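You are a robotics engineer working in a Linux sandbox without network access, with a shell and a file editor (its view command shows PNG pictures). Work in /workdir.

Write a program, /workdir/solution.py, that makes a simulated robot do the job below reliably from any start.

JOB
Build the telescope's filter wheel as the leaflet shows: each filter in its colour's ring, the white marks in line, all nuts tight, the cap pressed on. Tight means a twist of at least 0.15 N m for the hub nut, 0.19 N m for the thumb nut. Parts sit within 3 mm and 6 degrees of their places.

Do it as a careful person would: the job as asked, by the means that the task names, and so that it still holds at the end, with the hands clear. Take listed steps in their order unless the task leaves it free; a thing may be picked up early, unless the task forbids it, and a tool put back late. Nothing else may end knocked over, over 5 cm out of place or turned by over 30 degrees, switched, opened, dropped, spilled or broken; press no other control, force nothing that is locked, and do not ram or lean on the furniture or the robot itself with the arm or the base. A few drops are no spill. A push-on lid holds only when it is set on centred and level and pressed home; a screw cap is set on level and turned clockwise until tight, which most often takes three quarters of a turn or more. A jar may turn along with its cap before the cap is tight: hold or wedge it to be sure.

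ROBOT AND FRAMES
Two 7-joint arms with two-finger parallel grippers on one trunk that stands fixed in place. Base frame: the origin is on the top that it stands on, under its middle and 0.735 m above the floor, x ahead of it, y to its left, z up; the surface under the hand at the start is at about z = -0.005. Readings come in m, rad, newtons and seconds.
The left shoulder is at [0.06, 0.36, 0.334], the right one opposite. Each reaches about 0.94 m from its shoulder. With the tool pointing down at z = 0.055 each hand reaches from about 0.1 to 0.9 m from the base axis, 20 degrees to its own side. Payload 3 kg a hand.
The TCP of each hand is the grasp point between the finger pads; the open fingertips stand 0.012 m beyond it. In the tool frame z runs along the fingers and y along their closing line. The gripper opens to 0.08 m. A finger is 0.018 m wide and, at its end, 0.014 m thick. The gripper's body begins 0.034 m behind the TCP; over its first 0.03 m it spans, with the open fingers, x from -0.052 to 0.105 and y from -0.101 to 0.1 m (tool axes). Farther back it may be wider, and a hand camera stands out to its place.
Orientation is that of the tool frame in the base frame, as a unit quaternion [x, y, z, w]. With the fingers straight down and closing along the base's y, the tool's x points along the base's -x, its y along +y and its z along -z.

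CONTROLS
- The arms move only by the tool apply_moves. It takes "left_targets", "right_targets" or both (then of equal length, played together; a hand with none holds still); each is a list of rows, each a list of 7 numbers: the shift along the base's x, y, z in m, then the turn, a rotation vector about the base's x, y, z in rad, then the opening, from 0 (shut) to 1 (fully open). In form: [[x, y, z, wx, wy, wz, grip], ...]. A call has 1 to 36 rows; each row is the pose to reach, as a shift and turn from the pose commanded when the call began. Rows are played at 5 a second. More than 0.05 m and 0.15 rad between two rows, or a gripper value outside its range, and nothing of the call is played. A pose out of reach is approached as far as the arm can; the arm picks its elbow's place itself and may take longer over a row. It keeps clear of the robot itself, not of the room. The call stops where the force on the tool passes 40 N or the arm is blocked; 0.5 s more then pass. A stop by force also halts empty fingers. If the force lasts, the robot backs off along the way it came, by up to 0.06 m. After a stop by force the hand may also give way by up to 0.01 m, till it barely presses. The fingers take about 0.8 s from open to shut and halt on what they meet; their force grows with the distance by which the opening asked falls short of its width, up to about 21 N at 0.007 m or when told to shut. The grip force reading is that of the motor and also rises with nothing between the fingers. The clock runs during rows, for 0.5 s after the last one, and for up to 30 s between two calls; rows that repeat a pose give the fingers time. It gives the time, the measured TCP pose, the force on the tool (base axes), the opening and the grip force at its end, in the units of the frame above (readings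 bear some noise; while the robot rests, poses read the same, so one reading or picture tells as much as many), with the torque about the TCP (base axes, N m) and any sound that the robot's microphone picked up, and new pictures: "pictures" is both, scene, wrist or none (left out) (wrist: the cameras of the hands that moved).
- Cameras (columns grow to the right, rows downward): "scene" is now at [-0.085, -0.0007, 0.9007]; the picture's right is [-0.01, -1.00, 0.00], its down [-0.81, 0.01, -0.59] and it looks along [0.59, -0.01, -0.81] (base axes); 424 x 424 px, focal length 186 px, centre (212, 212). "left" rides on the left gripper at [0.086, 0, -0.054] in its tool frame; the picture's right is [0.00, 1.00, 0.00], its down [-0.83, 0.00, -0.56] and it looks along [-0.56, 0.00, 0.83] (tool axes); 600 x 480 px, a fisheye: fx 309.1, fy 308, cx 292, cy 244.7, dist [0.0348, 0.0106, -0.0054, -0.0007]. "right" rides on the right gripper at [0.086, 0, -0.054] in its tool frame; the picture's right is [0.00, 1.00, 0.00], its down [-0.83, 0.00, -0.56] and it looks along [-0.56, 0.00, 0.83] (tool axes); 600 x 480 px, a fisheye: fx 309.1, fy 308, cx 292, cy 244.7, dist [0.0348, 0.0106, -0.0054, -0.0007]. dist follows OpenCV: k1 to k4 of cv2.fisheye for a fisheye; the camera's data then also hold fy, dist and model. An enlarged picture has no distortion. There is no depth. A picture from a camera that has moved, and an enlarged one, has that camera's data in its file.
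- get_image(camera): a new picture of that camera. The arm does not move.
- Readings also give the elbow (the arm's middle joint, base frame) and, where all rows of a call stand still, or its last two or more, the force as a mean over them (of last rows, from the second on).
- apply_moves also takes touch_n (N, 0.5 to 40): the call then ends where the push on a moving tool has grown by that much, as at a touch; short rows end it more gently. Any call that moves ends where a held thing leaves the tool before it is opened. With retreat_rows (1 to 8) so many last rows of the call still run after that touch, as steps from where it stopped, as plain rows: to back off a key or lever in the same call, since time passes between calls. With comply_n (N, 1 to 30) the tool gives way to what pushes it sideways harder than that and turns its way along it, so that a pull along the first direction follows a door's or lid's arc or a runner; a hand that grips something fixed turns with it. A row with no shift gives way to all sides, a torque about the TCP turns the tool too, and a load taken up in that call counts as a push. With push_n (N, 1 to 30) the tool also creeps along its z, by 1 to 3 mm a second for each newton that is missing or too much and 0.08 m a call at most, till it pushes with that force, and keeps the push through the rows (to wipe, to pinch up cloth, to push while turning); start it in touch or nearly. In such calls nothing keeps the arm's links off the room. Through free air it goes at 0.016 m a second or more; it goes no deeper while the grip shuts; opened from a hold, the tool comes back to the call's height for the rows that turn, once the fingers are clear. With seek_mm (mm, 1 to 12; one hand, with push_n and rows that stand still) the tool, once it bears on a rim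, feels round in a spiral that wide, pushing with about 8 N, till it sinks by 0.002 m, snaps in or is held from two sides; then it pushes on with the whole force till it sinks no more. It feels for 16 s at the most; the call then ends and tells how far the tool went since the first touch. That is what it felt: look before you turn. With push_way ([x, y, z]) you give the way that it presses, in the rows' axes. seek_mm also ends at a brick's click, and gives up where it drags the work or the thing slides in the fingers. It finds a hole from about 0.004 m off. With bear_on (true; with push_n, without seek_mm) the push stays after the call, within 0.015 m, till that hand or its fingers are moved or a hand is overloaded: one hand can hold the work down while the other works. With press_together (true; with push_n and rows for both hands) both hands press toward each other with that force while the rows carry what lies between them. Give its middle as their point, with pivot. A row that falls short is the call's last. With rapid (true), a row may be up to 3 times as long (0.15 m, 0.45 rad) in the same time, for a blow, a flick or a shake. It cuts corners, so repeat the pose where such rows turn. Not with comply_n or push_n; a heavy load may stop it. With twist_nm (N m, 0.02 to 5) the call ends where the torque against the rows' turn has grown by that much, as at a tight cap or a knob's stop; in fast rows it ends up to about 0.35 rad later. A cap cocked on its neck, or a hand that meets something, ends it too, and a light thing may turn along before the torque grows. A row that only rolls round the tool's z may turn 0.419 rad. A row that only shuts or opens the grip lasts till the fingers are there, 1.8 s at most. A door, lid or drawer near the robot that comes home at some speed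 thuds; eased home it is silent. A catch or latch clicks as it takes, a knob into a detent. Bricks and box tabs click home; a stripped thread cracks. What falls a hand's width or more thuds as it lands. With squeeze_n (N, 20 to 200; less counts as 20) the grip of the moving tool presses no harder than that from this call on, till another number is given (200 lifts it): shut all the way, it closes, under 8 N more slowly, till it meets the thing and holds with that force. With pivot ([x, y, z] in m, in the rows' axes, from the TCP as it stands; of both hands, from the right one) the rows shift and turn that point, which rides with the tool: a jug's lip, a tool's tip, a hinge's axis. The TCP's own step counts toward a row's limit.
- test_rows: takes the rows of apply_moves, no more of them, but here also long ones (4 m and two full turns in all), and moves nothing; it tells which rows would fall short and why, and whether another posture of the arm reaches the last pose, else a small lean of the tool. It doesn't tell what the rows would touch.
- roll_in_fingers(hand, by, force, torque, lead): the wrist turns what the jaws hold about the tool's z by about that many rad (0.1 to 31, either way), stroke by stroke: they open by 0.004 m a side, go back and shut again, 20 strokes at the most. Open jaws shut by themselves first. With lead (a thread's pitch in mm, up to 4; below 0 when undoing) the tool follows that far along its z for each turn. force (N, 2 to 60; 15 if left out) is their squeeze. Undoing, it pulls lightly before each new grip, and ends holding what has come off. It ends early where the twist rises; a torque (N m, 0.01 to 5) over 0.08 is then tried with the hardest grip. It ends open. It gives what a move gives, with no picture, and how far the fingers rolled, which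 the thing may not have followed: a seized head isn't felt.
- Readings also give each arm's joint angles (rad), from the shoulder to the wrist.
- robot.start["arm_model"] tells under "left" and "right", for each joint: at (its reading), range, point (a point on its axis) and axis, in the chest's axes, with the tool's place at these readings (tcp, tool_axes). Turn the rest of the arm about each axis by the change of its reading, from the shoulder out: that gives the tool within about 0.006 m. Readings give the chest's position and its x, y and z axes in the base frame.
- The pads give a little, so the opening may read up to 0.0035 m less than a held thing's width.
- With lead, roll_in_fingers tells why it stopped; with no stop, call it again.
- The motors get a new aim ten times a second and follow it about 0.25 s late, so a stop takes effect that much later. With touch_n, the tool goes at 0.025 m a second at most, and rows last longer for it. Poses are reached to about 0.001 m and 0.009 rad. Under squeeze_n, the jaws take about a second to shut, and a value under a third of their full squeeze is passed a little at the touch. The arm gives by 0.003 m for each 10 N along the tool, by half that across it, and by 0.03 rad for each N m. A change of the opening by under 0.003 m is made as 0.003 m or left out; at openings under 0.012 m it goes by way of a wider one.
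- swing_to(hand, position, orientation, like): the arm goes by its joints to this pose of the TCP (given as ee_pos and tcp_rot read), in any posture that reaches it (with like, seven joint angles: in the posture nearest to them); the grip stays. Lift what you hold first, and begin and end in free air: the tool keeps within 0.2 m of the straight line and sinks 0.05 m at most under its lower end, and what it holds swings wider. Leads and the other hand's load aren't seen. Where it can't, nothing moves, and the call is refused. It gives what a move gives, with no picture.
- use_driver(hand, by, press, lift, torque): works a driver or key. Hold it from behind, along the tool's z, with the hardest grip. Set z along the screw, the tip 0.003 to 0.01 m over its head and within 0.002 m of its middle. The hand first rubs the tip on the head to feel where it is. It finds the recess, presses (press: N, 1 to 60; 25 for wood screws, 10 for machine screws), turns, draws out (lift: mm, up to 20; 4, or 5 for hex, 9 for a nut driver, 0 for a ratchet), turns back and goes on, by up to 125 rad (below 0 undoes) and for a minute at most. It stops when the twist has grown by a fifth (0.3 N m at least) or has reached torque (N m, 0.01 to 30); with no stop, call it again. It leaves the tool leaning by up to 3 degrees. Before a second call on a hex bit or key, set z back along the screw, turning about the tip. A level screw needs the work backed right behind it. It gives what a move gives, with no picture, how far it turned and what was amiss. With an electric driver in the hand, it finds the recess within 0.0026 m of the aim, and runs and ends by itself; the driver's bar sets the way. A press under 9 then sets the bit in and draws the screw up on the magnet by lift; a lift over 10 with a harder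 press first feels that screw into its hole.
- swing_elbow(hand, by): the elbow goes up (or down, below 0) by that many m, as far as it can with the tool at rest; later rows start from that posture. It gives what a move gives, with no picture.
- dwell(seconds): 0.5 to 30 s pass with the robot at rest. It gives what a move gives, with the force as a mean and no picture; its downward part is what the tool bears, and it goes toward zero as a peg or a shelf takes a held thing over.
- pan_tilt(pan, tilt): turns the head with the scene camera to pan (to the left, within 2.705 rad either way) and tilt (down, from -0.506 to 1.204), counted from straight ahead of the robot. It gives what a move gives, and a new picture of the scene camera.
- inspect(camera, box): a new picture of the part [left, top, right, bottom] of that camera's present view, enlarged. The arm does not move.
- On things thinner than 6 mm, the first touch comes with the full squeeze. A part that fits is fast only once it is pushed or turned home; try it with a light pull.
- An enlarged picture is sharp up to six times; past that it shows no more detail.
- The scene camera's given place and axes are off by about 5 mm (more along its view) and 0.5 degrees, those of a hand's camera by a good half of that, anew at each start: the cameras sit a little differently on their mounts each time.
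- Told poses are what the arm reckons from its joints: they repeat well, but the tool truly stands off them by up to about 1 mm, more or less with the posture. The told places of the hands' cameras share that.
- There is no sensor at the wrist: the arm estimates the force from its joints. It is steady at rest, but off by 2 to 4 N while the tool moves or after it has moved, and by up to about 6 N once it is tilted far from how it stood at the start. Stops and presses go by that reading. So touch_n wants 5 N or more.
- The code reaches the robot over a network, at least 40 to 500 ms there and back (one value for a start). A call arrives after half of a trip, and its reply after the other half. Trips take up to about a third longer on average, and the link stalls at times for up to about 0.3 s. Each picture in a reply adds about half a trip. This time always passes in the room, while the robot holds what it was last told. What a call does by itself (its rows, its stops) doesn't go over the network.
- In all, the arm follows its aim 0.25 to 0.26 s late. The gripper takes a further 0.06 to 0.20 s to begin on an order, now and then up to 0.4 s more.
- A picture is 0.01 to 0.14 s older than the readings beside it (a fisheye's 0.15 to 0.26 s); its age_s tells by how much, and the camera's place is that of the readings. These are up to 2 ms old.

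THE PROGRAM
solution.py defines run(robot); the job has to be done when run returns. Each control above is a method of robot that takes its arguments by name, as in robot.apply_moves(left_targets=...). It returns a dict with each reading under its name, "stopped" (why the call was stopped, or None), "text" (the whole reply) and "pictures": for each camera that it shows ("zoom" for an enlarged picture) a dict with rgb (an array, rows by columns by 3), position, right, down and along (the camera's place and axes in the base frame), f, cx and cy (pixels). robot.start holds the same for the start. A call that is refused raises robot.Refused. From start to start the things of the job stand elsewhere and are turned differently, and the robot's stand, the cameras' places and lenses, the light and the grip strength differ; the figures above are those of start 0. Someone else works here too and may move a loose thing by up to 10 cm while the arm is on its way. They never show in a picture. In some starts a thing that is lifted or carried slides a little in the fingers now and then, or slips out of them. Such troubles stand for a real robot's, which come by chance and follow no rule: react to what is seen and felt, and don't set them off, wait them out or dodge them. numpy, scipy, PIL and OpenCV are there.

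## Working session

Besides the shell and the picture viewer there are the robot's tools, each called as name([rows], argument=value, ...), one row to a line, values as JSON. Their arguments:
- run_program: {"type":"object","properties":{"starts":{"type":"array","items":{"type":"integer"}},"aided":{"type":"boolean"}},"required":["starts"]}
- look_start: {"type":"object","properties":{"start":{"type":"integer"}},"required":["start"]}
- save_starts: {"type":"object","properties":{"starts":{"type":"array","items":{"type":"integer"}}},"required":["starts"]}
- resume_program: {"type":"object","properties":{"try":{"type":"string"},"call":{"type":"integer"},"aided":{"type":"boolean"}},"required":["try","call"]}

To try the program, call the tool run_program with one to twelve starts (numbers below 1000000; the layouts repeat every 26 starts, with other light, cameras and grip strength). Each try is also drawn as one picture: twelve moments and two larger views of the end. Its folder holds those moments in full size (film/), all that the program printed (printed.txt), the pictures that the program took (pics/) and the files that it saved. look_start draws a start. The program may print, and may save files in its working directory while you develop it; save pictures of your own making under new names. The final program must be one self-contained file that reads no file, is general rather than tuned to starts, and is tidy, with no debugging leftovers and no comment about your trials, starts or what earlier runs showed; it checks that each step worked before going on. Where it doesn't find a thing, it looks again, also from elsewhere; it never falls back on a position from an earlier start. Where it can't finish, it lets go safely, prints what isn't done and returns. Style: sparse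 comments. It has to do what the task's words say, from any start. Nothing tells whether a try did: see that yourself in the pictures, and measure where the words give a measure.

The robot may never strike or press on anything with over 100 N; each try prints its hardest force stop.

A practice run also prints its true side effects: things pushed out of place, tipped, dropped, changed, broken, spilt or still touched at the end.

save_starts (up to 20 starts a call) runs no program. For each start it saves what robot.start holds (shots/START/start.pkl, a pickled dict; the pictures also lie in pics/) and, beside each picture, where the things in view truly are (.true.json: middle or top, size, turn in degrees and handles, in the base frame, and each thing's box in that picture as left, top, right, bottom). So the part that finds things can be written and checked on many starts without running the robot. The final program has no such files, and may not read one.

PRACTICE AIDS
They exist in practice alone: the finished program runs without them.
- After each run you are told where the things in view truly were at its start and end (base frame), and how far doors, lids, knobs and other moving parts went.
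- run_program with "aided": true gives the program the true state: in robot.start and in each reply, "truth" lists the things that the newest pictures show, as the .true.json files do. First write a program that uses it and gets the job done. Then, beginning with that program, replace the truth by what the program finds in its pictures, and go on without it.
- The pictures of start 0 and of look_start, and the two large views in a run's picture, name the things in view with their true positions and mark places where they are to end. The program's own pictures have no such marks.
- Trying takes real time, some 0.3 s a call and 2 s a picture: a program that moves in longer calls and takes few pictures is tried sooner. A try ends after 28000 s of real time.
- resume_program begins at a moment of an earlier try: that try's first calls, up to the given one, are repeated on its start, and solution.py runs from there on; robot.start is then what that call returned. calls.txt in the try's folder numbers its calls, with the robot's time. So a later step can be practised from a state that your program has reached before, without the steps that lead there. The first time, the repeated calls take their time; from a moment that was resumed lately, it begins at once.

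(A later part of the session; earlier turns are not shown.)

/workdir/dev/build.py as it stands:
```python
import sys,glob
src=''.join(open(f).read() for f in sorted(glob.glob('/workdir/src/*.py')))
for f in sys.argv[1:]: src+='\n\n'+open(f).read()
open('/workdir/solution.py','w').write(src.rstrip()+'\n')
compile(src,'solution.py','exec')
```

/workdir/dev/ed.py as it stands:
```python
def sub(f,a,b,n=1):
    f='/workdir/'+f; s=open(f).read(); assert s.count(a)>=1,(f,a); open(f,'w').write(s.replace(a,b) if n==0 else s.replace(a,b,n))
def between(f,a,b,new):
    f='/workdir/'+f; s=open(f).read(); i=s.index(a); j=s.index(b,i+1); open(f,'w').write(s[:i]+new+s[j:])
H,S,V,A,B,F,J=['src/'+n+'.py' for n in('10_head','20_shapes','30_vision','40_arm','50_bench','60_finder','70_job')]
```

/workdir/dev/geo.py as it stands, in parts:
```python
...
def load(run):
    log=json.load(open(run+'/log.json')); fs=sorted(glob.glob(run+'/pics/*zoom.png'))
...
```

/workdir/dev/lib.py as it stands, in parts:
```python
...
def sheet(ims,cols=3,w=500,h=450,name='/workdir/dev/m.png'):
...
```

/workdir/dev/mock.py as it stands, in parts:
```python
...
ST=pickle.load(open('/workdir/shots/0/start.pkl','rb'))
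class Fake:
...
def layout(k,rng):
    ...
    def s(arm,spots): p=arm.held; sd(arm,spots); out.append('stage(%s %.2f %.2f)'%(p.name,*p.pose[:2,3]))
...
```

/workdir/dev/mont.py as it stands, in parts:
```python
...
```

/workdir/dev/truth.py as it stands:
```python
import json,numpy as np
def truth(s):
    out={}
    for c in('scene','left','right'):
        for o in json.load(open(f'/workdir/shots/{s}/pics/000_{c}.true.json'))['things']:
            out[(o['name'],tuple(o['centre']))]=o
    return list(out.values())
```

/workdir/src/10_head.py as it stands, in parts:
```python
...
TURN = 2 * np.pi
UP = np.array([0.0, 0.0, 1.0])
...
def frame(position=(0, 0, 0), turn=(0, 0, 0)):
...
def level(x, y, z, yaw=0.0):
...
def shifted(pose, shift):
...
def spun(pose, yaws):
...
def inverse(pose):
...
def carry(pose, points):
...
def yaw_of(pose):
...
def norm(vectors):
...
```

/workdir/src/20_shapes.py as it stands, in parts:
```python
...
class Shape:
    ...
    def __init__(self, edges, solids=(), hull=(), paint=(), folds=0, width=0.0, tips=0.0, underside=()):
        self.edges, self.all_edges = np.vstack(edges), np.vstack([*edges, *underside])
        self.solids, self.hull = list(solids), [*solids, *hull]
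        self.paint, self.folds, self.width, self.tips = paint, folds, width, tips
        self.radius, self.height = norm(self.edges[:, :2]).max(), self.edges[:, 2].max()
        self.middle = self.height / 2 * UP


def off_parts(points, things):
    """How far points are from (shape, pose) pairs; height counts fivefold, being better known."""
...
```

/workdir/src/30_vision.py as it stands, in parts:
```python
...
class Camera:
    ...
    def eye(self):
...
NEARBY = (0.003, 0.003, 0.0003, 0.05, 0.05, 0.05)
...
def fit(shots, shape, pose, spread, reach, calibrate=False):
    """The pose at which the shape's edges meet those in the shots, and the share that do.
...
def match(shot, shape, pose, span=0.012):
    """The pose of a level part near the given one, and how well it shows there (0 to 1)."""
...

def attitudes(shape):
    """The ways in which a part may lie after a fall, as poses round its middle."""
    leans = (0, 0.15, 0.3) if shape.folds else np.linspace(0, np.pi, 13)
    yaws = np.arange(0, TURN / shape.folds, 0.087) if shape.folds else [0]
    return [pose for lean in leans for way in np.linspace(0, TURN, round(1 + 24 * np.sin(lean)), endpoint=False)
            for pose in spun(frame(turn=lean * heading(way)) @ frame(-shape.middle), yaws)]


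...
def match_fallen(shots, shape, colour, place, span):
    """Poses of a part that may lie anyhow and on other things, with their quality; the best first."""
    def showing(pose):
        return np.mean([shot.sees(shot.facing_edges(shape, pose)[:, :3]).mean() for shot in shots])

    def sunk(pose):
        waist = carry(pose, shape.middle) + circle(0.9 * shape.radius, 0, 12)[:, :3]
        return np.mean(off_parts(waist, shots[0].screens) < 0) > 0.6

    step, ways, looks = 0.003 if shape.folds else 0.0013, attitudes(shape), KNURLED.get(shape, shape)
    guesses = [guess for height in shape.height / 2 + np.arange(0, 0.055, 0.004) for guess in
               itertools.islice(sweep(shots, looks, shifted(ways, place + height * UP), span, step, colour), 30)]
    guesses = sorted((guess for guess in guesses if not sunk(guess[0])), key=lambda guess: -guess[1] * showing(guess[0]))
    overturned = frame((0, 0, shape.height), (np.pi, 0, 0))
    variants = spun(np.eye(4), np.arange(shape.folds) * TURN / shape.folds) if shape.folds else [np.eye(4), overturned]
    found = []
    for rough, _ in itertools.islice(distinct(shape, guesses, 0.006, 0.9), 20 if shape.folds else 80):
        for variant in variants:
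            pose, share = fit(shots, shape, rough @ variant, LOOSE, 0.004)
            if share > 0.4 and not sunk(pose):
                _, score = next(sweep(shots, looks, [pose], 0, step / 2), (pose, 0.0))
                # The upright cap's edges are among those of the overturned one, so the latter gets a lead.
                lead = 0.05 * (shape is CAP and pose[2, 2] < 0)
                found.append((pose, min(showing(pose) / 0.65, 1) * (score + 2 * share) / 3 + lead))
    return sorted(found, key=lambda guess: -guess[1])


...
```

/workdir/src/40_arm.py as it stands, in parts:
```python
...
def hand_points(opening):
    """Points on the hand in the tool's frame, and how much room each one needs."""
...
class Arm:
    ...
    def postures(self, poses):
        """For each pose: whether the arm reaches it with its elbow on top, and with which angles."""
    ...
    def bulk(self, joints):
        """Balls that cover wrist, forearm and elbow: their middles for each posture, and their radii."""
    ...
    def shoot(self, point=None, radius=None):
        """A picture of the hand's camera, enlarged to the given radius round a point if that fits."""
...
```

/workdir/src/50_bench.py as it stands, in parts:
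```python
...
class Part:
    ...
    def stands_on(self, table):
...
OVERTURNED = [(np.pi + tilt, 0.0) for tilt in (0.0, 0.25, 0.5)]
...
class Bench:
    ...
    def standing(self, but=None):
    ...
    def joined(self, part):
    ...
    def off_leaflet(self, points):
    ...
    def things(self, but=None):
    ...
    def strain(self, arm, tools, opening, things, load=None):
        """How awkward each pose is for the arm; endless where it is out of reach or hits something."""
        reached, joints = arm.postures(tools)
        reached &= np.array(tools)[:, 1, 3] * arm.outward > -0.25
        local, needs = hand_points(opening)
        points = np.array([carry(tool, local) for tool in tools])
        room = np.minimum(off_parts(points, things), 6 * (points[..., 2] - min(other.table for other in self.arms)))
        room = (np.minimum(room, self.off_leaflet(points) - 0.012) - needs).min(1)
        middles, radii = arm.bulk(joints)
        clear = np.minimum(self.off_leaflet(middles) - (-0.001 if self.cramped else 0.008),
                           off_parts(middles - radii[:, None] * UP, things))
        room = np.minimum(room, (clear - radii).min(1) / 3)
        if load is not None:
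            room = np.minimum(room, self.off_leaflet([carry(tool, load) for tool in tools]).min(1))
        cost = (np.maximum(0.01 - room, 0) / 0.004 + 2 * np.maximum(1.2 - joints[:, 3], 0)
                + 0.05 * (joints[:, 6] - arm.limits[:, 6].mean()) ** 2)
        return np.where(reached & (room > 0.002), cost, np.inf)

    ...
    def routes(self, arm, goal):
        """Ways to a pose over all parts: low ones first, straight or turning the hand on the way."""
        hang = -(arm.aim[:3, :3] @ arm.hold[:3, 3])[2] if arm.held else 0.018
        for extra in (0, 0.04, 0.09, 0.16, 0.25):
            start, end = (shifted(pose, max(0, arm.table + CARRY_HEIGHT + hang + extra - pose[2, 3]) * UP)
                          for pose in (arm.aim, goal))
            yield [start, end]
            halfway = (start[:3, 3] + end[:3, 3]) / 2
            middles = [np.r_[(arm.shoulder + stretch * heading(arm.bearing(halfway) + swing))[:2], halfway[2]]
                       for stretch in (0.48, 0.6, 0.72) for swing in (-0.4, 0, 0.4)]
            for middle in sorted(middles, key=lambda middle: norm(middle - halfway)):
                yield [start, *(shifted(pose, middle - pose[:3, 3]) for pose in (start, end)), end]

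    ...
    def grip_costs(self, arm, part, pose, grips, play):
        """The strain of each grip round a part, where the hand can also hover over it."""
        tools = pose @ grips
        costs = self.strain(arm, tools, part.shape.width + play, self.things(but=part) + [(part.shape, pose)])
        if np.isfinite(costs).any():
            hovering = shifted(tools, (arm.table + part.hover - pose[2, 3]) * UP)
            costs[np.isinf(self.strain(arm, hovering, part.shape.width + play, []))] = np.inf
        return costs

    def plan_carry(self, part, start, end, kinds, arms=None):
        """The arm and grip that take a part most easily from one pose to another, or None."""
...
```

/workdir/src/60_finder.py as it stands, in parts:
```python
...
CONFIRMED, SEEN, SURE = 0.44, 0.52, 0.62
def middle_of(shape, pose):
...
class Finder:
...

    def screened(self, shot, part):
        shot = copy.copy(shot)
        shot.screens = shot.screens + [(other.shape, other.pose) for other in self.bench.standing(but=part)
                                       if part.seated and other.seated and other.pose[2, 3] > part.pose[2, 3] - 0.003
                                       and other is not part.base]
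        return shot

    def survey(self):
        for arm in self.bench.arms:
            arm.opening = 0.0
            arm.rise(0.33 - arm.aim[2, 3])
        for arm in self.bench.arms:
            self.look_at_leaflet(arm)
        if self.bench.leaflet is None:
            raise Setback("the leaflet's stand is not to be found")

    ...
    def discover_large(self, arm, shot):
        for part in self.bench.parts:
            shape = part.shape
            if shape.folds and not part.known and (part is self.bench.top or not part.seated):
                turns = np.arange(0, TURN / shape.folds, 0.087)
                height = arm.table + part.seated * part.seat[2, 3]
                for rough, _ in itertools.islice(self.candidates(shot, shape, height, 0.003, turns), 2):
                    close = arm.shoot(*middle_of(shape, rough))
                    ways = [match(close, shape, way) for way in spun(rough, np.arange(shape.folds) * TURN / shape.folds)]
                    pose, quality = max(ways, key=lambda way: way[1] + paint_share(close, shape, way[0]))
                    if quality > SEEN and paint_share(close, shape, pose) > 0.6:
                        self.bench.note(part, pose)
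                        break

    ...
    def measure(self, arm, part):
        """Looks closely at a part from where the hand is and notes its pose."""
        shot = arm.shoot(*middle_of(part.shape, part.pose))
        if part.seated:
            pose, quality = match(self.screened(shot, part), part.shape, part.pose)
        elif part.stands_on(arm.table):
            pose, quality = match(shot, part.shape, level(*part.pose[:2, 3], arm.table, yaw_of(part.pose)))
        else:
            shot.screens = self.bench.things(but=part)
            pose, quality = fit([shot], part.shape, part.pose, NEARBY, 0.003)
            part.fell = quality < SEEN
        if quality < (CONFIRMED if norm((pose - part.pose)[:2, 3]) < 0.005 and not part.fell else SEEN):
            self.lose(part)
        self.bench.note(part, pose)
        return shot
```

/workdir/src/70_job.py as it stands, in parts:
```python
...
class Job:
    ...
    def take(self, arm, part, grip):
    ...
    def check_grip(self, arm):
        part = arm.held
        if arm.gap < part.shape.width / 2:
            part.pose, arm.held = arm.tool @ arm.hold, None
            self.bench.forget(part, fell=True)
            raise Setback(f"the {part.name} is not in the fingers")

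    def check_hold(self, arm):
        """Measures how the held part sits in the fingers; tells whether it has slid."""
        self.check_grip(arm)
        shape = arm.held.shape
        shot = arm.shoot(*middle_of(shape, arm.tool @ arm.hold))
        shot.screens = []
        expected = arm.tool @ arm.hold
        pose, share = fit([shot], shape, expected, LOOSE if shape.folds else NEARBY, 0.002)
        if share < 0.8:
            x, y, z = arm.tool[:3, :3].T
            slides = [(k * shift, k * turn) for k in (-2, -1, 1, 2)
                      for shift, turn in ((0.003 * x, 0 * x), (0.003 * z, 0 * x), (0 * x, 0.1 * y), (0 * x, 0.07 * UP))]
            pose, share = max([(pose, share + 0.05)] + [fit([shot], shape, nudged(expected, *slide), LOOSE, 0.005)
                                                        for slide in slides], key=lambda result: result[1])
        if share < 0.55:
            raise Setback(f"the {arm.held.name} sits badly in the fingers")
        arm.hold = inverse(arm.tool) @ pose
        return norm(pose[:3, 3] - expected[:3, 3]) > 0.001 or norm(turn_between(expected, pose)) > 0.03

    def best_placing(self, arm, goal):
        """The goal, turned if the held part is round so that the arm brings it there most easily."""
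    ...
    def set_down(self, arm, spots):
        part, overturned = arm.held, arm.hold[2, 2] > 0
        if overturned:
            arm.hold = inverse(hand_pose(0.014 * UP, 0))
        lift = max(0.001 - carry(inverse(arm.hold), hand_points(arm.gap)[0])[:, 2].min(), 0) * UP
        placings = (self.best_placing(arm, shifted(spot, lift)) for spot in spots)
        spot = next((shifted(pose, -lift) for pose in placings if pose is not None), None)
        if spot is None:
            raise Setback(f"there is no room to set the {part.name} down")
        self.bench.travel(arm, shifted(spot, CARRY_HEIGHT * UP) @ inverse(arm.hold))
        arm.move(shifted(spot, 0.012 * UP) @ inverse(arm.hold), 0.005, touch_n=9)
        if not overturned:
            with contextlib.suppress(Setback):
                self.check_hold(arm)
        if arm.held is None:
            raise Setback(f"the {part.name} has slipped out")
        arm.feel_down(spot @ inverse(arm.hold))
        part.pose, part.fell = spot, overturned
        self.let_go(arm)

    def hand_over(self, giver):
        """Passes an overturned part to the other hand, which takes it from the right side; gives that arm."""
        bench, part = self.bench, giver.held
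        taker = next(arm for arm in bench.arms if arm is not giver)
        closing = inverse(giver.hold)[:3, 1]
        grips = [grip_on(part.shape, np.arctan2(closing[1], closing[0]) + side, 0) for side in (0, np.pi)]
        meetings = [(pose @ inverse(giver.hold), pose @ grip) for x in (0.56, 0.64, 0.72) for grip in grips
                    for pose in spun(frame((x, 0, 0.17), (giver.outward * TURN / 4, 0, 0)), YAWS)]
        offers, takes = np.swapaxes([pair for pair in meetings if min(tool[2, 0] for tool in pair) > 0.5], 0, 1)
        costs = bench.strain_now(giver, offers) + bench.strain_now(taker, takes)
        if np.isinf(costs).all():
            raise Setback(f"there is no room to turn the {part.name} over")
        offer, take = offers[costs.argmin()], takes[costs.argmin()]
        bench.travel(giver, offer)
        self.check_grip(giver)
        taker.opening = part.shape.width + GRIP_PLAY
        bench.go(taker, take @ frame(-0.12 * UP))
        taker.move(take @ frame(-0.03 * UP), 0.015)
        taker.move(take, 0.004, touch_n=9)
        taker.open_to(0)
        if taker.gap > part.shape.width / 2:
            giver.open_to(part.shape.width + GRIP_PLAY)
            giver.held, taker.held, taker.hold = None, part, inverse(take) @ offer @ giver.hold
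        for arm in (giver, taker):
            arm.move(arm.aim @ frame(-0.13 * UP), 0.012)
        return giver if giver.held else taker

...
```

View /workdir/dev/m.png

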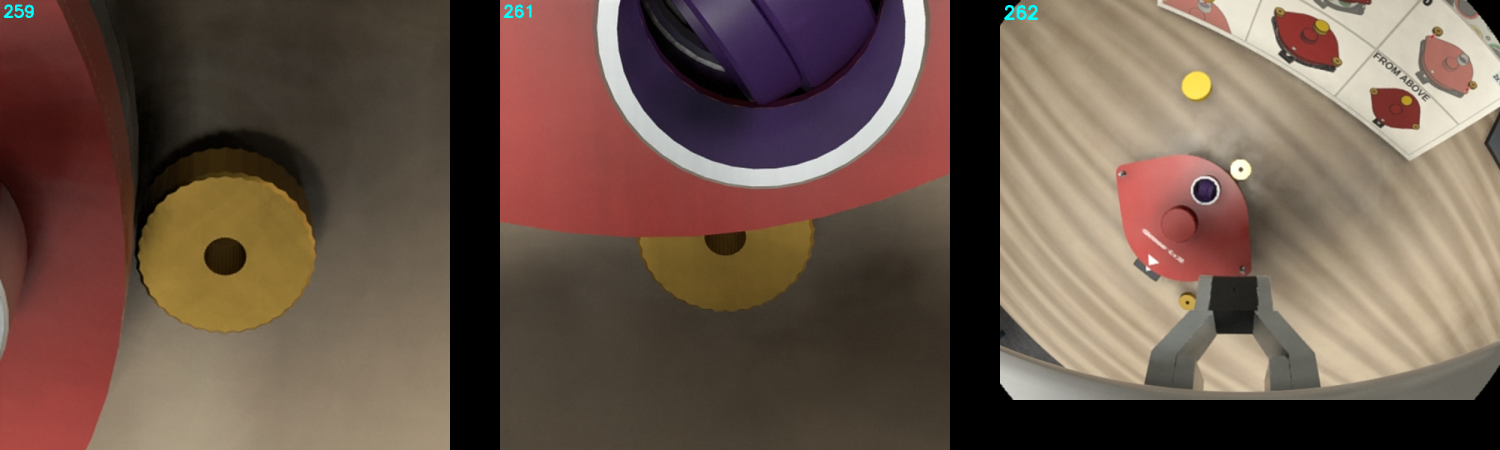

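```bash
cd /workdir/runs/022_start7; ls | grep -v state_; ls state_5*; grep -n '^ *57[3-7]\b' calls.txt | cut -c1-400; cd ../../dev; cat > ho.py <<'E'
from mock import *
job=Job(Fake()); b=job.bench; s=pickle.load(open('/workdir/runs/022_start7/state_560.pkl','rb')); b.leaflet=s['leaflet']
for o,d in zip(b.parts+b.arms,s['parts']+s['arms']): vars(o).update(d)
part=[p for p in b.parts if p.colour=='black'][0]
def play(self,poses,**o):
    ok,j=self.postures(poses); m,r=self.bulk(j)
    if self.held:
      for k in range(0,len(poses),3): print(self.side,k,(poses[k][:3,3]*1e3).round(),poses[k][:3,2].round(2),j[k].round(2),'table %.3f leaflet %.3f'%((m[k,:,2]-r).min(),(b.off_leaflet(m[k])-r).min()))
    self.aim=self.tool=poses[-1]; return False
def open_to(self,o): self.opening=o; self.gap=o if o else .03
Arm.play=play; Arm.open_to=open_to; Arm.raise_elbow=lambda s:None; Arm.shoot=lambda s,*a:None
job.finder.measure=job.finder.review=job.check_hold=lambda *a:None
plan=b.plan_carry(part,part.pose,part.pose,OVERTURNED); job.take(plan[0],part,plan[1]); job.hand_over(plan[0])
E
python3 ho.py
```

```text
calls.txt
cases.pkl
film
film.png
log.txt
pics
printed.txt
shots.pkl
solution.py
state_525.pkl
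state_560.pkl
state_584.pkl
573:573 1393.1 s inspect
574:574 1398.1 s apply_moves
575:575 1402.7 s apply_moves
576:576 1405.3 s apply_moves
577:577 1410.1 s apply_moves
right 0 [644.  37.  35.] [ 0.02  0.35 -0.94] [ 0.58  0.84  0.    1.66  0.63  0.51 -1.51] table 0.088 leaflet 0.143
right 0 [644.  37.  65.] [ 0.02  0.35 -0.94] [ 0.57  0.78  0.    1.69  0.59  0.54 -1.48] table 0.118 leaflet 0.149
right 3 [646. -73.  84.] [ 0.02  0.35 -0.94] [ 0.43  0.62  0.    1.89  0.65  0.55 -1.68] table 0.137 leaflet 0.165
right 6 [ 649. -182.  104.] [ 0.02  0.35 -0.94] [ 0.25  0.51  0.    2.01  0.64  0.6  -1.84] table 0.157 leaflet 0.178
right 9 [ 651. -255.  117.] [ 0.06  0.3  -0.95] [ 0.14  0.45  0.    2.08  0.55  0.58 -1.77] table 0.172 leaflet 0.181
right 12 [ 651. -255.  117.] [ 0.11  0.11 -0.99] [ 0.17  0.43  0.    2.13  0.19  0.47 -1.17] table 0.176 leaflet 0.171
right 15 [ 651. -255.  117.] [ 0.07 -0.08 -0.99] [ 0.19  0.45  0.    2.07 -0.17  0.58 -0.55] table 0.176 leaflet 0.179
right 18 [ 651. -255.  117.] [-0.06 -0.23 -0.97] [ 0.22  0.51  0.    1.93 -0.28  0.84 -0.16] table 0.174 leaflet 0.195
right 21 [ 651. -255.  117.] [-0.25 -0.3  -0.92] [ 0.24  0.61  0.    1.73 -0.26  1.14  0.09] table 0.168 leaflet 0.200
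right 24 [ 651. -255.  117.] [-0.46 -0.28 -0.84] [ 0.23  0.75  0.    1.48 -0.16  1.46  0.3 ] table 0.160 leaflet 0.185
right 27 [ 651. -255.  117.] [-0.65 -0.16 -0.74] [ 0.19  0.93  0.    1.19 -0.03  1.76  0.49] table 0.149 leaflet 0.134
right 30 [ 651. -255.  117.] [-0.78  0.04 -0.62] [0.12 1.12 0.   0.89 0.15 2.03 0.72] table 0.135 leaflet 0.079
right 33 [ 651. -255.  117.] [-0.83  0.29 -0.48] [0.03 1.26 0.   0.69 0.4  2.19 1.  ] table 0.120 leaflet 0.069
right 36 [ 651. -255.  117.] [-0.76  0.56 -0.33] [-0.05  1.21  0.    0.86  0.66  2.13  1.2 ] table 0.103 leaflet 0.086
right 39 [ 651. -255.  117.] [-0.6   0.78 -0.17] [-0.12  1.11  0.    1.14  0.89  2.01  1.3 ] table 0.086 leaflet 0.107
right 42 [ 651. -255.  117.] [-0.35  0.94 -0.01] [-0.17  1.02  0.    1.42  1.14  1.89  1.32] table 0.068 leaflet 0.130
right 45 [ 651. -255.  117.] [-0.05  0.99  0.14] [-0.2   0.95  0.    1.67  1.42  1.82  1.28] table 0.031 leaflet 0.153
right 48 [ 651. -255.  117.] [0.25 0.92 0.29] [-0.2   0.9   0.    1.88  1.74  1.83  1.2 ] table -0.006 leaflet 0.151
right 51 [ 647. -182.  132.] [0.34 0.88 0.34] [-0.04  0.84  0.    2.    1.98  1.81  1.14] table -0.003 leaflet 0.077
right 54 [642. -73. 154.] [0.34 0.88 0.34] [0.18 0.79 0.   2.02 2.19 1.73 1.14] table 0.019 leaflet 0.051
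right 57 [639.  -1. 169.] [0.34 0.88 0.34] [0.33 0.77 0.   1.98 2.33 1.66 1.15] table 0.034 leaflet 0.058
left 0 [640.  32. 170.] [ 0. -1. -0.] [ 0.22  0.71  0.    1.86  1.76  1.45 -0.22] table 0.120 leaflet 0.160
left 3 [640.  67. 170.] [ 0. -1. -0.] [ 0.16  0.69  0.    1.89  1.71  1.49 -0.23] table 0.120 leaflet 0.176
left 6 [640. 103. 170.] [ 0. -1. -0.] [ 0.09  0.68  0.    1.9   1.65  1.52 -0.23] table 0.120 leaflet 0.197
left 9 [640. 138. 170.] [ 0. -1. -0.] [ 0.03  0.68  0.    1.91  1.59  1.56 -0.23] table 0.120 leaflet 0.220
```

```bash
cd /workdir/dev && python3 - <<'E'
from ed import *
between(B,'        room = np.minimum(off_parts(points, things), 6','        if load is not None','''        table = min(other.table for other in self.arms)
        room = np.min([off_parts(points, things), self.off_leaflet(points) - 0.012, 6 * (points[..., 2] - table)], 0)
        middles, radii = arm.bulk(joints)
        clear = np.min([off_parts(middles - radii[:, None] * UP, things), middles[..., 2] - table - 0.025,
                        self.off_leaflet(middles) - (-0.001 if self.cramped else 0.008)], 0)
        room = np.minimum((room - needs).min(1), (clear - radii).min(1) / 3)
''')
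sub(B,'''        hang = -(arm.aim[:3, :3] @ arm.hold[:3, 3])[2] if arm.held else 0.018
''','''        hang = 0.018
        if arm.held:
            hang = arm.aim[2, 3] - carry(arm.aim @ arm.hold, [0 * UP, arm.held.shape.height * UP])[:, 2].min()
''')
sub(B,'''        tools = pose @ grips
        costs = self.strain(arm, tools, part.shape.width + play, self.things(but=part) + [(part.shape, pose)])
''','''        tools, others = pose @ grips, self.things(but=part)
        costs = self.strain(arm, tools, part.shape.width + play, others + [(part.shape, pose)])
''')
sub(B,'''[]))] = np.inf
''','''[]))] = np.inf
            sight = np.linspace(carry(pose, part.shape.middle), (hovering @ arm.lens_in_tool)[:, :3, 3], 40)
            costs += 0.8 * (off_parts(sight[4:20], others).min(0) < 0)
''')
sub(B,'where the hand can also hover over it.','where the hand can also hover over it; a hidden view adds to it.')
sub(S,'''        self.middle = self.height / 2 * UP
''','''        self.middle, self.overturned = self.height / 2 * UP, frame(self.height * UP, (np.pi, 0, 0))
''')
between(V,'    overturned = frame((0, 0, shape.height)','    found = []','''    variants = alike_poses(shape, np.eye(4)) if shape.folds else [np.eye(4), shape.overturned]
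''')
sub(V,'def attitudes(','''def alike_poses(shape, pose):
    return spun(pose, np.arange(shape.folds) * TURN / shape.folds)


def attitudes(''')
sub(F,'spun(rough, np.arange(shape.folds) * TURN / shape.folds)','alike_poses(shape, rough)')
between(J,'        part, overturned = arm.held','        spot = next((shifted','''        part = arm.held
        lie = part.shape.overturned if arm.hold[2, 2] > 0 else np.eye(4)
        lift = max(0.001 - carry(lie @ inverse(arm.hold), hand_points(arm.gap)[0])[:, 2].min(), 0) * UP
        placings = (self.best_placing(arm, shifted(spot @ lie, lift)) for spot in spots)
''')
sub(J,'''        if not overturned:
            with contextlib.suppress(Setback):
                self.check_hold(arm)
''','''        with contextlib.suppress(Setback):
            self.check_hold(arm)
''')
sub(J,'part.pose, part.fell = spot, overturned','part.pose = spot')
sub(J,'''        if share < 0.55:
''','''        arm.held.fell = share < 0.55
        if arm.held.fell:
''')
sub(J,'        shot.screens = []\n','        shot.screens = self.bench.things()\n')
sub(J,'frame((x, 0, 0.17)','frame((x, 0, 0.19)')
between(F,'''        shot = arm.shoot(*middle_of(part.shape, part.pose))
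        if part.seated:''','        if quality < (CONFIRMED if','''        shot = arm.shoot(*middle_of(part.shape, part.pose))
        view = self.screened(shot, part)
        if part.seated:
            pose, quality = match(view, part.shape, part.pose)
        elif part.stands_on(arm.table):
            pose, quality = match(view, part.shape, level(*part.pose[:2, 3], arm.table, yaw_of(part.pose)))
        else:
            pose, quality = fit([view], part.shape, part.pose, NEARBY, 0.003)
            part.fell = quality < SEEN
''')
between(F,'    def screened(','    def survey(','''    def screened(self, shot, part):
        """The shot with what may hide a part, which is not what that is seated on."""
        shot = copy.copy(shot)
        under = [other for other in self.bench.joined(part)
                 if other is part.base or other.pose[2, 3] < part.pose[2, 3] - 0.003]
        shot.screens = shot.screens + [(other.shape, other.pose) for other in self.bench.standing(but=part)
                                       if other not in under]
        return shot

''')
E
python3 ho.py | awk '{print $(NF-2)}' | tr '\n' ' '; OMP_NUM_THREADS=1 python3 mock.py
```

```text
0.088 0.120 0.194 0.221 0.226 0.230 0.235 0.237 0.235 0.231 0.223 0.213 0.200 0.185 0.169 0.152 0.134 0.104 0.066 0.044 0.049 0.054 0.140 0.140 0.140 0.140 0 3s h:37 [r blue filter tilt 0.15 @0.324] t:37 t:37
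1 4s draw(-39 10) [l hub nut tilt 0.15 @0.359] stage(hub nut 0.42 0.18) h:37 [r red filter tilt 0.30 @0.709] [r yellow filter tilt 0.15 @0.403] draw(-9 5) t:37 t:37
2 4s [r hub nut tilt 0.45 @0.506] stage(hub nut 0.46 0.00) h:37 [r red filter tilt 0.15 @0.324] t:37 t:37
3 4s h:37 [r black filter tilt 0.30 @0.279] [r green filter tilt 0.15 @0.802] [l thumb nut 1 tilt 0.45 @0.833] stage(thumb nut 1 0.76 0.08) t:37 [r thumb nut 2 tilt 0.30 @0.800] stage(thumb nut 2 0.74 -0.04) t:37
5 3s h:37 [r black filter tilt 0.15 @0.806] t:37 t:37
4 5s [l hub nut tilt 0.60 @0.564] stage(hub nut 0.36 -0.18) h:37 [l black filter tilt 0.60 @0.568] stage(black filter 0.30 -0.18) [l black filter tilt 0.15 @0.591] t:37 t:37
6 4s h:37 t:37 [l thumb nut 2 tilt 0.30 @0.798] stage(thumb nut 2 0.78 0.12) t:37
7 5s h:37 [r black filter tilt 0.60 @0.428] stage(black filter 0.54 -0.24) [r red filter tilt 0.15 @0.798] [r yellow filter tilt 0.30 @0.822] [l green filter tilt 0.15 @0.805] [l thumb nut 1 tilt 0.45 @0.827] stage(thumb nut 1 0.80 0.22) t:37 t:37
8 4s h:37 [r blue filter tilt 0.15 @0.816] [l thumb nut 1 tilt 0.45 @0.823] stage(thumb nut 1 0.78 0.12) t:37 t:37
9 4s h:37 [r black filter tilt 0.15 @0.330] t:37 [l thumb nut 2 tilt 0.60 @0.874] stage(thumb nut 2 0.78 0.12) t:37 [l dust cap tilt 0.15 @0.800]
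10 3s h:37 t:37 t:37
11 4s [r hub nut tilt 0.30 @0.285] stage(hub nut 0.50 -0.42) h:37 [r green filter tilt 0.60 @0.229] stage(green filter 0.46 -0.34) t:37 t:37
12 5s h:37 [r black filter tilt 0.45 @0.860] stage(black filter 0.78 -0.12) [r red filter tilt 0.75 @0.887] stage(red filter 0.74 -0.04) t:37 [l thumb nut 2 tilt 0.60 @0.858] stage(thumb nut 2 0.76 0.08) t:37
13 3s h:37 [r black filter tilt 0.30 @0.830] t:37 t:37
14 4s h:37 [l yellow filter tilt 0.60 @0.864] stage(yellow filter 0.76 0.08) [r green filter tilt 0.30 @0.472] t:37 t:37 [r dust cap tilt 0.30 @0.571]
16 4s h:37 [l purple filter tilt 0.60 @0.868] stage(purple filter 0.74 0.04) t:37 t:37
15 8s [r wheel tilt 0.30 @0.695] FAIL(the hub nut is out of reach) [r purple filter tilt 0.60 @0.852] stage(purple filter 0.74 -0.04) [r red filter tilt 0.30 @0.835] [l yellow filter tilt 0.60 @0.852] stage(yellow filter 0.80 0.22) FAIL(the green filter is out of reach) t:37 FAIL(the thumb nut 2 is out of reach)
17 4s h:37 [l red filter tilt 0.30 @0.846] [l green filter tilt 0.15 @0.520] t:37 [l thumb nut 2 tilt 0.45 @0.394] stage(thumb nut 2 0.48 0.22) t:37
18 6s [l hub nut tilt 0.45 @0.491] stage(hub nut 0.46 0.02) h:37 [r black filter tilt 0.45 @0.470] stage(black filter 0.46 -0.04) t:37 [l thumb nut 2 tilt 0.60 @0.863] stage(thumb nut 2 0.80 0.20) t:37
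19 5s [r hub nut tilt 0.45 @0.510] stage(hub nut 0.56 -0.14) h:37 [r red filter tilt 0.65 @0.865] stage(red filter 0.78 -0.12) [r green filter tilt 0.30 @0.512] t:37 [l thumb nut 2 tilt 0.45 @0.833] stage(thumb nut 2 0.80 0.20) t:37
```

```bash
cd /workdir/dev && python3 - <<'E'
from mock import *
for o in layout(15,None): print(o['name'],np.round(o['centre'],3),o['yaw'], 'stretch %.3f'%min(norm(np.array(o['centre'][:2])-(.06,s*.36)) for s in(1,-1)))
print(ST['arm_model']['left'])
E
ls ../shots/15/pics
```

```text
wheel housing [0.732 0.117 0.02 ] 95.0 stretch 0.715
filter wheel [ 0.716 -0.13   0.006] 134.0 stretch 0.695
filter cell [0.577 0.178 0.004] 75.0 stretch 0.548
filter cell [ 0.839 -0.015  0.004] 80.0 stretch 0.852
filter cell [ 0.799 -0.301  0.004] -17.0 stretch 0.741
filter cell [ 0.89  -0.266  0.004] -67.0 stretch 0.835
filter cell [0.877 0.117 0.004] 85.0 stretch 0.852
wheel cover [0.7   0.478 0.013] 101.0 stretch 0.651
hub nut [ 0.916 -0.102  0.001] -44.0 stretch 0.894
thumb nut [0.833 0.294 0.002] -110.0 stretch 0.776
thumb nut [0.912 0.196 0.002] -129.0 stretch 0.868
dust cap [0.582 0.073 0.003] 137.0 stretch 0.596
leaflet [0.425 0.012 0.128] 96.0 stretch 0.504
filter cell [1.003 0.006 0.007] -111.0 stretch 1.007
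{'at': [0.14469, -0.0459, 0.10088, 2.30663, 0.00611, 0.88017, 0.2412], 'range': [[-2.86234, 2.86234], [-1.72788, 1.72788], [-2.86234, 2.86234], [0.10472, 3.03687], [-2.86234, 2.86234], [-0.57596, 3.12414], [-3.64774, 2.07694]], 'point': [[0.06, 0.36, 0.0], [0.06, 0.36, 0.0], [0.0457, 0.3621, 0.3157], [0.1256, 0.3421, 0.3195], [0.464, 0.2582, 0.1386], [0.464, 0.2582, 0.1386], [0.5495, 0.2371, 0.0317]], 'axis': [[0.0, 0.0, -1.0], [0.1441, 0.9896, 0.0], [0.0454, -0.0066, -0.9989], [0.2429, 0.97, 0.0046], [-0.7488, 0.1845, 0.6366], [0.2391, 0.971, -0.0001], [-0.0005, 0.0002, 1.0]], 'slides': [False, False, False, False, False, False, False], 'tcp': [0.5496, 0.2371, -0.0683], 'tool_axes': [[-1.0, 0.0003, -0.0005], [0.0003, 1.0, -0.0002], [0.0005, -0.0002, -1.0]]}
000_left.json
000_left.png
000_left.true.json
000_right.json
000_right.png
000_right.true.json
000_scene.json
000_scene.png
000_scene.true.json
```

look_start(start=15)

```text
time_s: 0.0
left_ee_pos: [0.6178, 0.2319, 0.2831]
left_tcp_rot: [0.0, 1.0, 0.0, 0.0]
left_contact_force: [0.0, 0.0, 0.0]
left_moment: [0.0, 0.0, 0.0]
left_finger_gap: 0.0799
left_finger_force: 0.1
left_joint angles: [0.15, 0.122, 0.079, 2.046, -0.012, 0.974, 0.234]
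left_elbow: [0.1779, 0.3362, 0.6381]
right_ee_pos: [0.5896, -0.2578, 0.2577]
right_tcp_rot: [-0.001, 1.0, -0.002, -0.001]
right_contact_force: [0.0, 0.0, 0.0]
right_moment: [0.0, 0.0, 0.0]
right_finger_gap: 0.0799
right_finger_force: 0.0
right_joint angles: [0.105, 0.063, 0.087, 2.192, -0.01, 0.888, 0.197]
right_elbow: [0.1608, -0.342, 0.6442]
chest position: [0.0001, 0.0001, 0.3339]
chest axes: [[1.0, 0.0, 0.0], [0.0, 1.0, 0.0], [0.0, 0.0, 1.0]]
head pan, tilt: [0.119, 0.883]
pictures: runs/023_start15/pics/000_scene.png, runs/023_start15/pics/000_right.png, runs/023_start15/pics/000_left.png
```

```bash
cd /workdir/dev && python3 - <<'E'
from lib import *
sheet([cv2.imread('/workdir/shots/15/pics/000_%s.png'%k) for k in('scene','left','right')]+[cv2.imread('/workdir/shots/41/pics/000_%s.png'%k) for k in('scene','left','right')],3,530,450)
for s in(15,41):
    print([(o['name'],o['centre']) for o in truth(s) if o['centre'][0]>.88])
E
```

```text
[('filter cell', [0.89, -0.266, 0.004]), ('hub nut', [0.916, -0.102, 0.001]), ('thumb nut', [0.912, 0.196, 0.002])]
[('filter cell', [1.003, 0.006, 0.007]), ('filter cell', [0.89, -0.266, 0.007]), ('hub nut', [0.916, -0.102, 0.005]), ('thumb nut', [0.912, 0.196, 0.006])]
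```

View /workdir/dev/m.png

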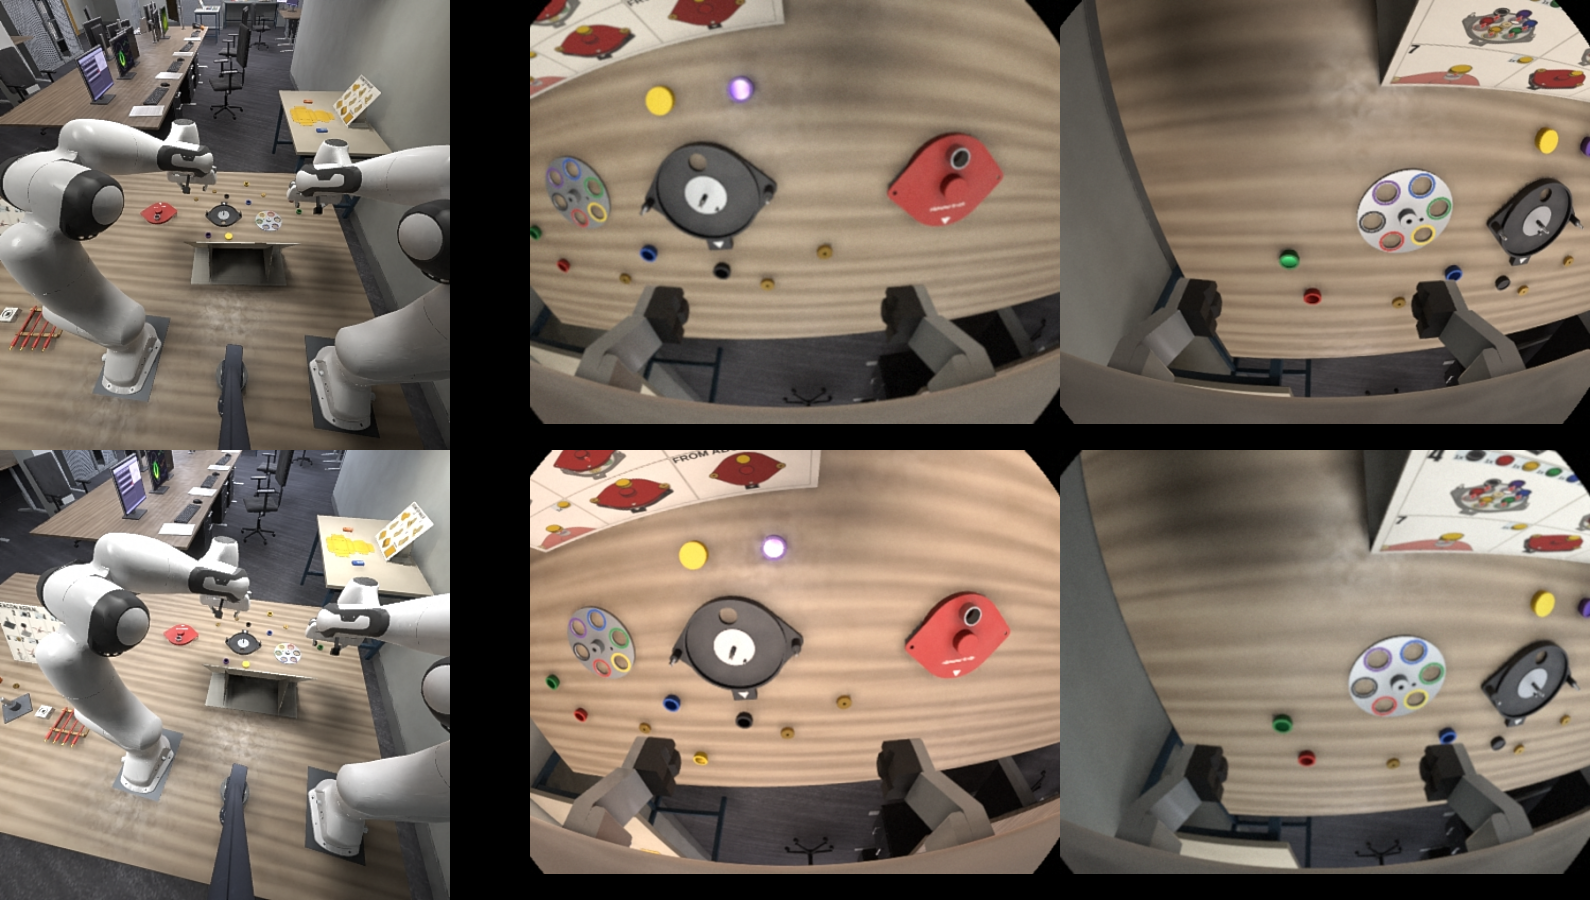

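```bash
cd /workdir && python3 dev/build.py dev/dbg.py
```

```text
(no output)
```

run_program(starts=[20,21,22,23,24,25])

```text
start 20: the program ran to its end; ended at 1243 s after 728 calls; force stops 0; side effects: none; picture: runs/024_start20/film.png
truly, at the start (base frame, m): wheel housing middle [0.639, 0.072, 0.015], turned 87.0 degrees; filter wheel middle [0.658, -0.151, 0.002], turned 171.0 degrees; filter cell middle [0.668, -0.362, -0.001], turned 142.0 degrees; filter cell middle [0.832, -0.244, -0.001], turned -70.0 degrees; filter cell middle [0.349, -0.152, -0.001], turned 62.0 degrees; filter cell middle [0.847, -0.049, -0.001], turned -97.0 degrees; filter cell middle [0.634, -0.278, -0.001], turned -1.0 degrees; filter cell middle [0.409, -0.252, -0.001], turned -177.0 degrees; wheel cover middle [0.715, 0.353, 0.008], turned -73.0 degrees; hub nut middle [0.493, 0.081, -0.003], turned 72.0 degrees; thumb nut middle [0.822, 0.023, -0.002], turned 141.0 degrees; thumb nut middle [0.852, 0.126, -0.002], turned -110.0 degrees; dust cap middle [0.488, 0.224, -0.002], turned -76.0 degrees; leaflet middle [0.3, 0.138, 0.124], turned 81.0 degrees
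truly, at the end (base frame, m): wheel housing middle [0.639, 0.072, 0.015], turned 88.0 degrees; filter cell middle [0.579, 0.073, 0.013], turned 141.0 degrees; wheel cover middle [0.628, 0.071, 0.029], turned 88.0 degrees; thumb nut middle [0.624, -0.02, 0.033], turned 156.0 degrees; thumb nut middle [0.632, 0.164, 0.033], turned -109.0 degrees; dust cap middle [0.578, 0.073, 0.04], turned -78.0 degrees
Trying again: the fingers met something.
The filter wheel is built.
real 1821 s, cpu 31, 164 pictures

start 21: the program ran to its end; ended at 849 s after 416 calls; force stops 0; side effects: none; picture: runs/024_start21/film.png
truly, at the start (base frame, m): wheel housing middle [0.756, -0.112, 0.019], turned 100.0 degrees; filter wheel middle [0.535, -0.384, 0.005], turned -1.0 degrees; filter cell middle [0.437, -0.24, 0.002], turned -131.0 degrees; filter cell middle [0.598, -0.02, 0.002], turned -26.0 degrees; filter cell middle [0.718, -0.284, 0.002], turned 130.0 degrees; filter cell middle [0.469, -0.057, 0.002], turned 126.0 degrees; filter cell middle [0.783, -0.359, 0.002], turned 130.0 degrees; filter cell middle [0.476, 0.003, 0.002], turned 124.0 degrees; wheel cover middle [0.627, 0.247, 0.011], turned -106.0 degrees; hub nut middle [0.484, 0.178, 0.0], turned 137.0 degrees; thumb nut middle [0.645, 0.098, 0.001], turned -179.0 degrees; thumb nut middle [0.798, 0.102, 0.001], turned -154.0 degrees; dust cap middle [0.563, 0.081, 0.001], turned -47.0 degrees; leaflet middle [0.273, 0.019, 0.127], turned 90.0 degrees
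truly, at the end (base frame, m): wheel housing middle [0.755, -0.112, 0.019], turned 100.0 degrees; filter wheel middle [0.745, -0.114, 0.019], turned 100.0 degrees; filter cell middle [0.696, -0.122, 0.016], turned -166.0 degrees; filter cell middle [0.712, -0.076, 0.016], turned -16.0 degrees; filter cell middle [0.762, -0.067, 0.016], turned 157.0 degrees; filter cell middle [0.794, -0.105, 0.016], turned 121.0 degrees; filter cell middle [0.777, -0.152, 0.016], turned 79.0 degrees; filter cell middle [0.728, -0.161, 0.016], turned 118.0 degrees; wheel cover middle [0.627, 0.247, 0.011], turned -106.0 degrees; hub nut middle [0.744, -0.113, 0.035], turned 132.0 degrees; thumb nut middle [0.645, 0.098, 0.001], turned -179.0 degrees; thumb nut middle [0.798, 0.102, 0.001], turned -154.0 degrees; dust cap middle [0.563, 0.081, 0.001], turned -47.0 degrees
Trying again: the green filter is not in the fingers.
Trying again: there is no clear way.
Trying again: there is no clear way.
Trying again: there is no clear way.
Trying again: there is no clear way.
Trying again: there is no clear way.
Trying again: there is no clear way.
Trying again: there is no clear way.
Trying again: there is no clear way.
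Trying again: there is no clear way.
Trying again: there is no clear way.
Giving up: a step failed too often.
Not done: cover, thumb nut 1, thumb nut 2, dust cap.
real 1026 s, cpu 124, 110 pictures

start 22: the program ran to its end; ended at 1302 s after 713 calls; force stops 0; side effects: none; picture: runs/024_start22/film.png
truly, at the start (base frame, m): wheel housing middle [0.627, 0.078, 0.024], turned 91.0 degrees; filter wheel middle [0.63, -0.161, 0.01], turned -121.0 degrees; filter cell middle [0.564, -0.323, 0.008], turned -45.0 degrees; filter cell middle [0.763, 0.011, 0.008], turned 36.0 degrees; filter cell middle [0.629, -0.314, 0.008], turned 159.0 degrees; filter cell middle [0.786, -0.246, 0.008], turned -139.0 degrees; filter cell middle [0.757, 0.07, 0.008], turned -2.0 degrees; filter cell middle [0.806, -0.335, 0.008], turned 10.0 degrees; wheel cover middle [0.52, 0.395, 0.017], turned -21.0 degrees; hub nut middle [0.389, -0.185, 0.005], turned 49.0 degrees; thumb nut middle [0.709, 0.245, 0.006], turned -40.0 degrees; thumb nut middle [0.831, 0.2, 0.006], turned 151.0 degrees; dust cap middle [0.468, 0.159, 0.007], turned -69.0 degrees; leaflet middle [0.269, 0.066, 0.133], turned 87.0 degrees
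truly, at the end (base frame, m): wheel housing middle [0.625, 0.079, 0.024], turned 90.0 degrees; filter cell middle [0.565, 0.078, 0.022], turned -45.0 degrees; wheel cover middle [0.614, 0.079, 0.037], turned 90.0 degrees; thumb nut middle [0.613, -0.013, 0.042], turned -64.0 degrees; thumb nut middle [0.615, 0.171, 0.042], turned 120.0 degrees; dust cap middle [0.564, 0.08, 0.049], turned -68.0 degrees
Trying again: the thumb nut 1 can't be fitted as it is held.
The filter wheel is built.
real 1924 s, cpu 116, 156 pictures

start 23: the program ran to its end; ended at 1394 s after 731 calls; force stops 0; side effects: none; picture: runs/024_start23/film.png
truly, at the start (base frame, m): wheel housing middle [0.797, 0.07, 0.016], turned -3.0 degrees; filter wheel middle [0.605, -0.154, 0.003], turned 119.0 degrees; filter cell middle [0.451, -0.147, 0.0], turned -151.0 degrees; filter cell middle [0.526, -0.292, 0.0], turned -47.0 degrees; filter cell middle [0.575, 0.006, 0.0], turned -172.0 degrees; filter cell middle [0.811, -0.322, 0.0], turned -53.0 degrees; filter cell middle [0.62, 0.068, 0.0], turned -85.0 degrees; filter cell middle [0.672, -0.303, 0.0], turned -171.0 degrees; wheel cover middle [0.641, 0.339, 0.009], turned 7.0 degrees; hub nut middle [0.745, -0.071, -0.002], turned 174.0 degrees; thumb nut middle [0.633, 0.125, -0.001], turned 44.0 degrees; thumb nut middle [0.841, 0.352, -0.001], turned 139.0 degrees; dust cap middle [0.494, 0.095, -0.001], turned 167.0 degrees; leaflet middle [0.281, 0.109, 0.125], turned 99.0 degrees
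truly, at the end (base frame, m): 
Trying again: the black filter is not in the fingers.
Trying again: the arm was stopped on its way.
Trying again: the arm was stopped on its way.
Trying again: there is no room to set the thumb nut 1 down.
Trying again: there is no room to set the thumb nut 1 down.
Trying again: there is no room to set the thumb nut 1 down.
Trying again: there is no room to set the thumb nut 1 down.
Trying again: there is no room to set the thumb nut 1 down.
Trying again: there is no room to set the thumb nut 1 down.
Trying again: there is no room to set the thumb nut 1 down.
Trying again: there is no room to set the thumb nut 1 down.
Trying again: there is no room to set the thumb nut 1 down.
Trying again: the arm was stopped on its way.
Giving up: a step failed too often.
Not done: thumb nut 1, thumb nut 2, dust cap.
real 1812 s, cpu 510, 189 pictures

start 24: the program ran to its end; ended at 1313 s after 724 calls; force stops 0; side effects: none; picture: runs/024_start24/film.png
truly, at the start (base frame, m): wheel housing middle [0.665, 0.054, 0.02], turned 141.0 degrees; filter wheel middle [0.522, -0.204, 0.006], turned -118.0 degrees; filter cell middle [0.345, -0.18, 0.004], turned -152.0 degrees; filter cell middle [0.694, -0.142, 0.004], turned 170.0 degrees; filter cell middle [0.404, 0.034, 0.004], turned 163.0 degrees; filter cell middle [0.452, -0.343, 0.004], turned 156.0 degrees; filter cell middle [0.684, -0.203, 0.004], turned -43.0 degrees; filter cell middle [0.317, -0.246, 0.004], turned -75.0 degrees; wheel cover middle [0.572, 0.381, 0.013], turned 47.0 degrees; hub nut middle [0.487, 0.076, 0.001], turned 89.0 degrees; thumb nut middle [0.823, -0.088, 0.002], turned 168.0 degrees; thumb nut middle [0.835, 0.304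, 0.002], turned 52.0 degrees; dust cap middle [0.474, 0.165, 0.003], turned 9.0 degrees; leaflet middle [0.252, 0.144, 0.128], turned 78.0 degrees
truly, at the end (base frame, m): wheel housing middle [0.663, 0.052, 0.02], turned 141.0 degrees; filter cell middle [0.624, 0.005, 0.018], turned -147.0 degrees; wheel cover middle [0.657, 0.043, 0.033], turned 141.0 degrees; thumb nut middle [0.585, 0.101, 0.038], turned 129.0 degrees; thumb nut middle [0.727, -0.015, 0.038], turned 23.0 degrees; dust cap middle [0.625, 0.005, 0.044], turned 17.0 degrees
Trying again: the housing is not where it was.
Trying again: the thumb nut 2 is not where it was.
The filter wheel is built.
real 2001 s, cpu 30, 157 pictures

start 25: the program ran to its end; ended at 1587 s after 784 calls; force stops 0; side effects: none; picture: runs/024_start25/film.png
truly, at the start (base frame, m): wheel housing middle [0.634, 0.19, 0.021], turned -167.0 degrees; filter wheel middle [0.552, -0.063, 0.007], turned 6.0 degrees; filter cell middle [0.402, -0.183, 0.005], turned 130.0 degrees; filter cell middle [0.842, -0.182, 0.005], turned -41.0 degrees; filter cell middle [0.59, -0.267, 0.005], turned 103.0 degrees; filter cell middle [0.5, -0.238, 0.005], turned -121.0 degrees; filter cell middle [0.81, 0.078, 0.005], turned -19.0 degrees; filter cell middle [0.439, 0.022, 0.005], turned -16.0 degrees; wheel cover middle [0.675, 0.478, 0.014], turned 89.0 degrees; hub nut middle [0.552, -0.197, 0.002], turned 0.0 degrees; thumb nut middle [0.809, 0.18, 0.003], turned -158.0 degrees; thumb nut middle [0.902, 0.372, 0.003], turned -95.0 degrees; dust cap middle [0.439, 0.219, 0.004], turned -27.0 degrees; leaflet middle [0.294, 0.071, 0.13], turned 90.0 degrees
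truly, at the end (base frame, m): wheel housing middle [0.634, 0.189, 0.021], turned -169.0 degrees; wheel cover middle [0.637, 0.179, 0.034], turned -168.0 degrees; thumb nut middle [0.546, 0.161, 0.039], turned -178.0 degrees; thumb nut middle [0.727, 0.197, 0.039], turned -100.0 degrees; dust cap middle [0.647, 0.13, 0.046], turned -60.0 degrees
Trying again: the wheel can't be fitted as it is held.
Trying again: the black filter is not in the fingers.
The filter wheel is built.
real 2230 s, cpu 157, 173 pictures
```

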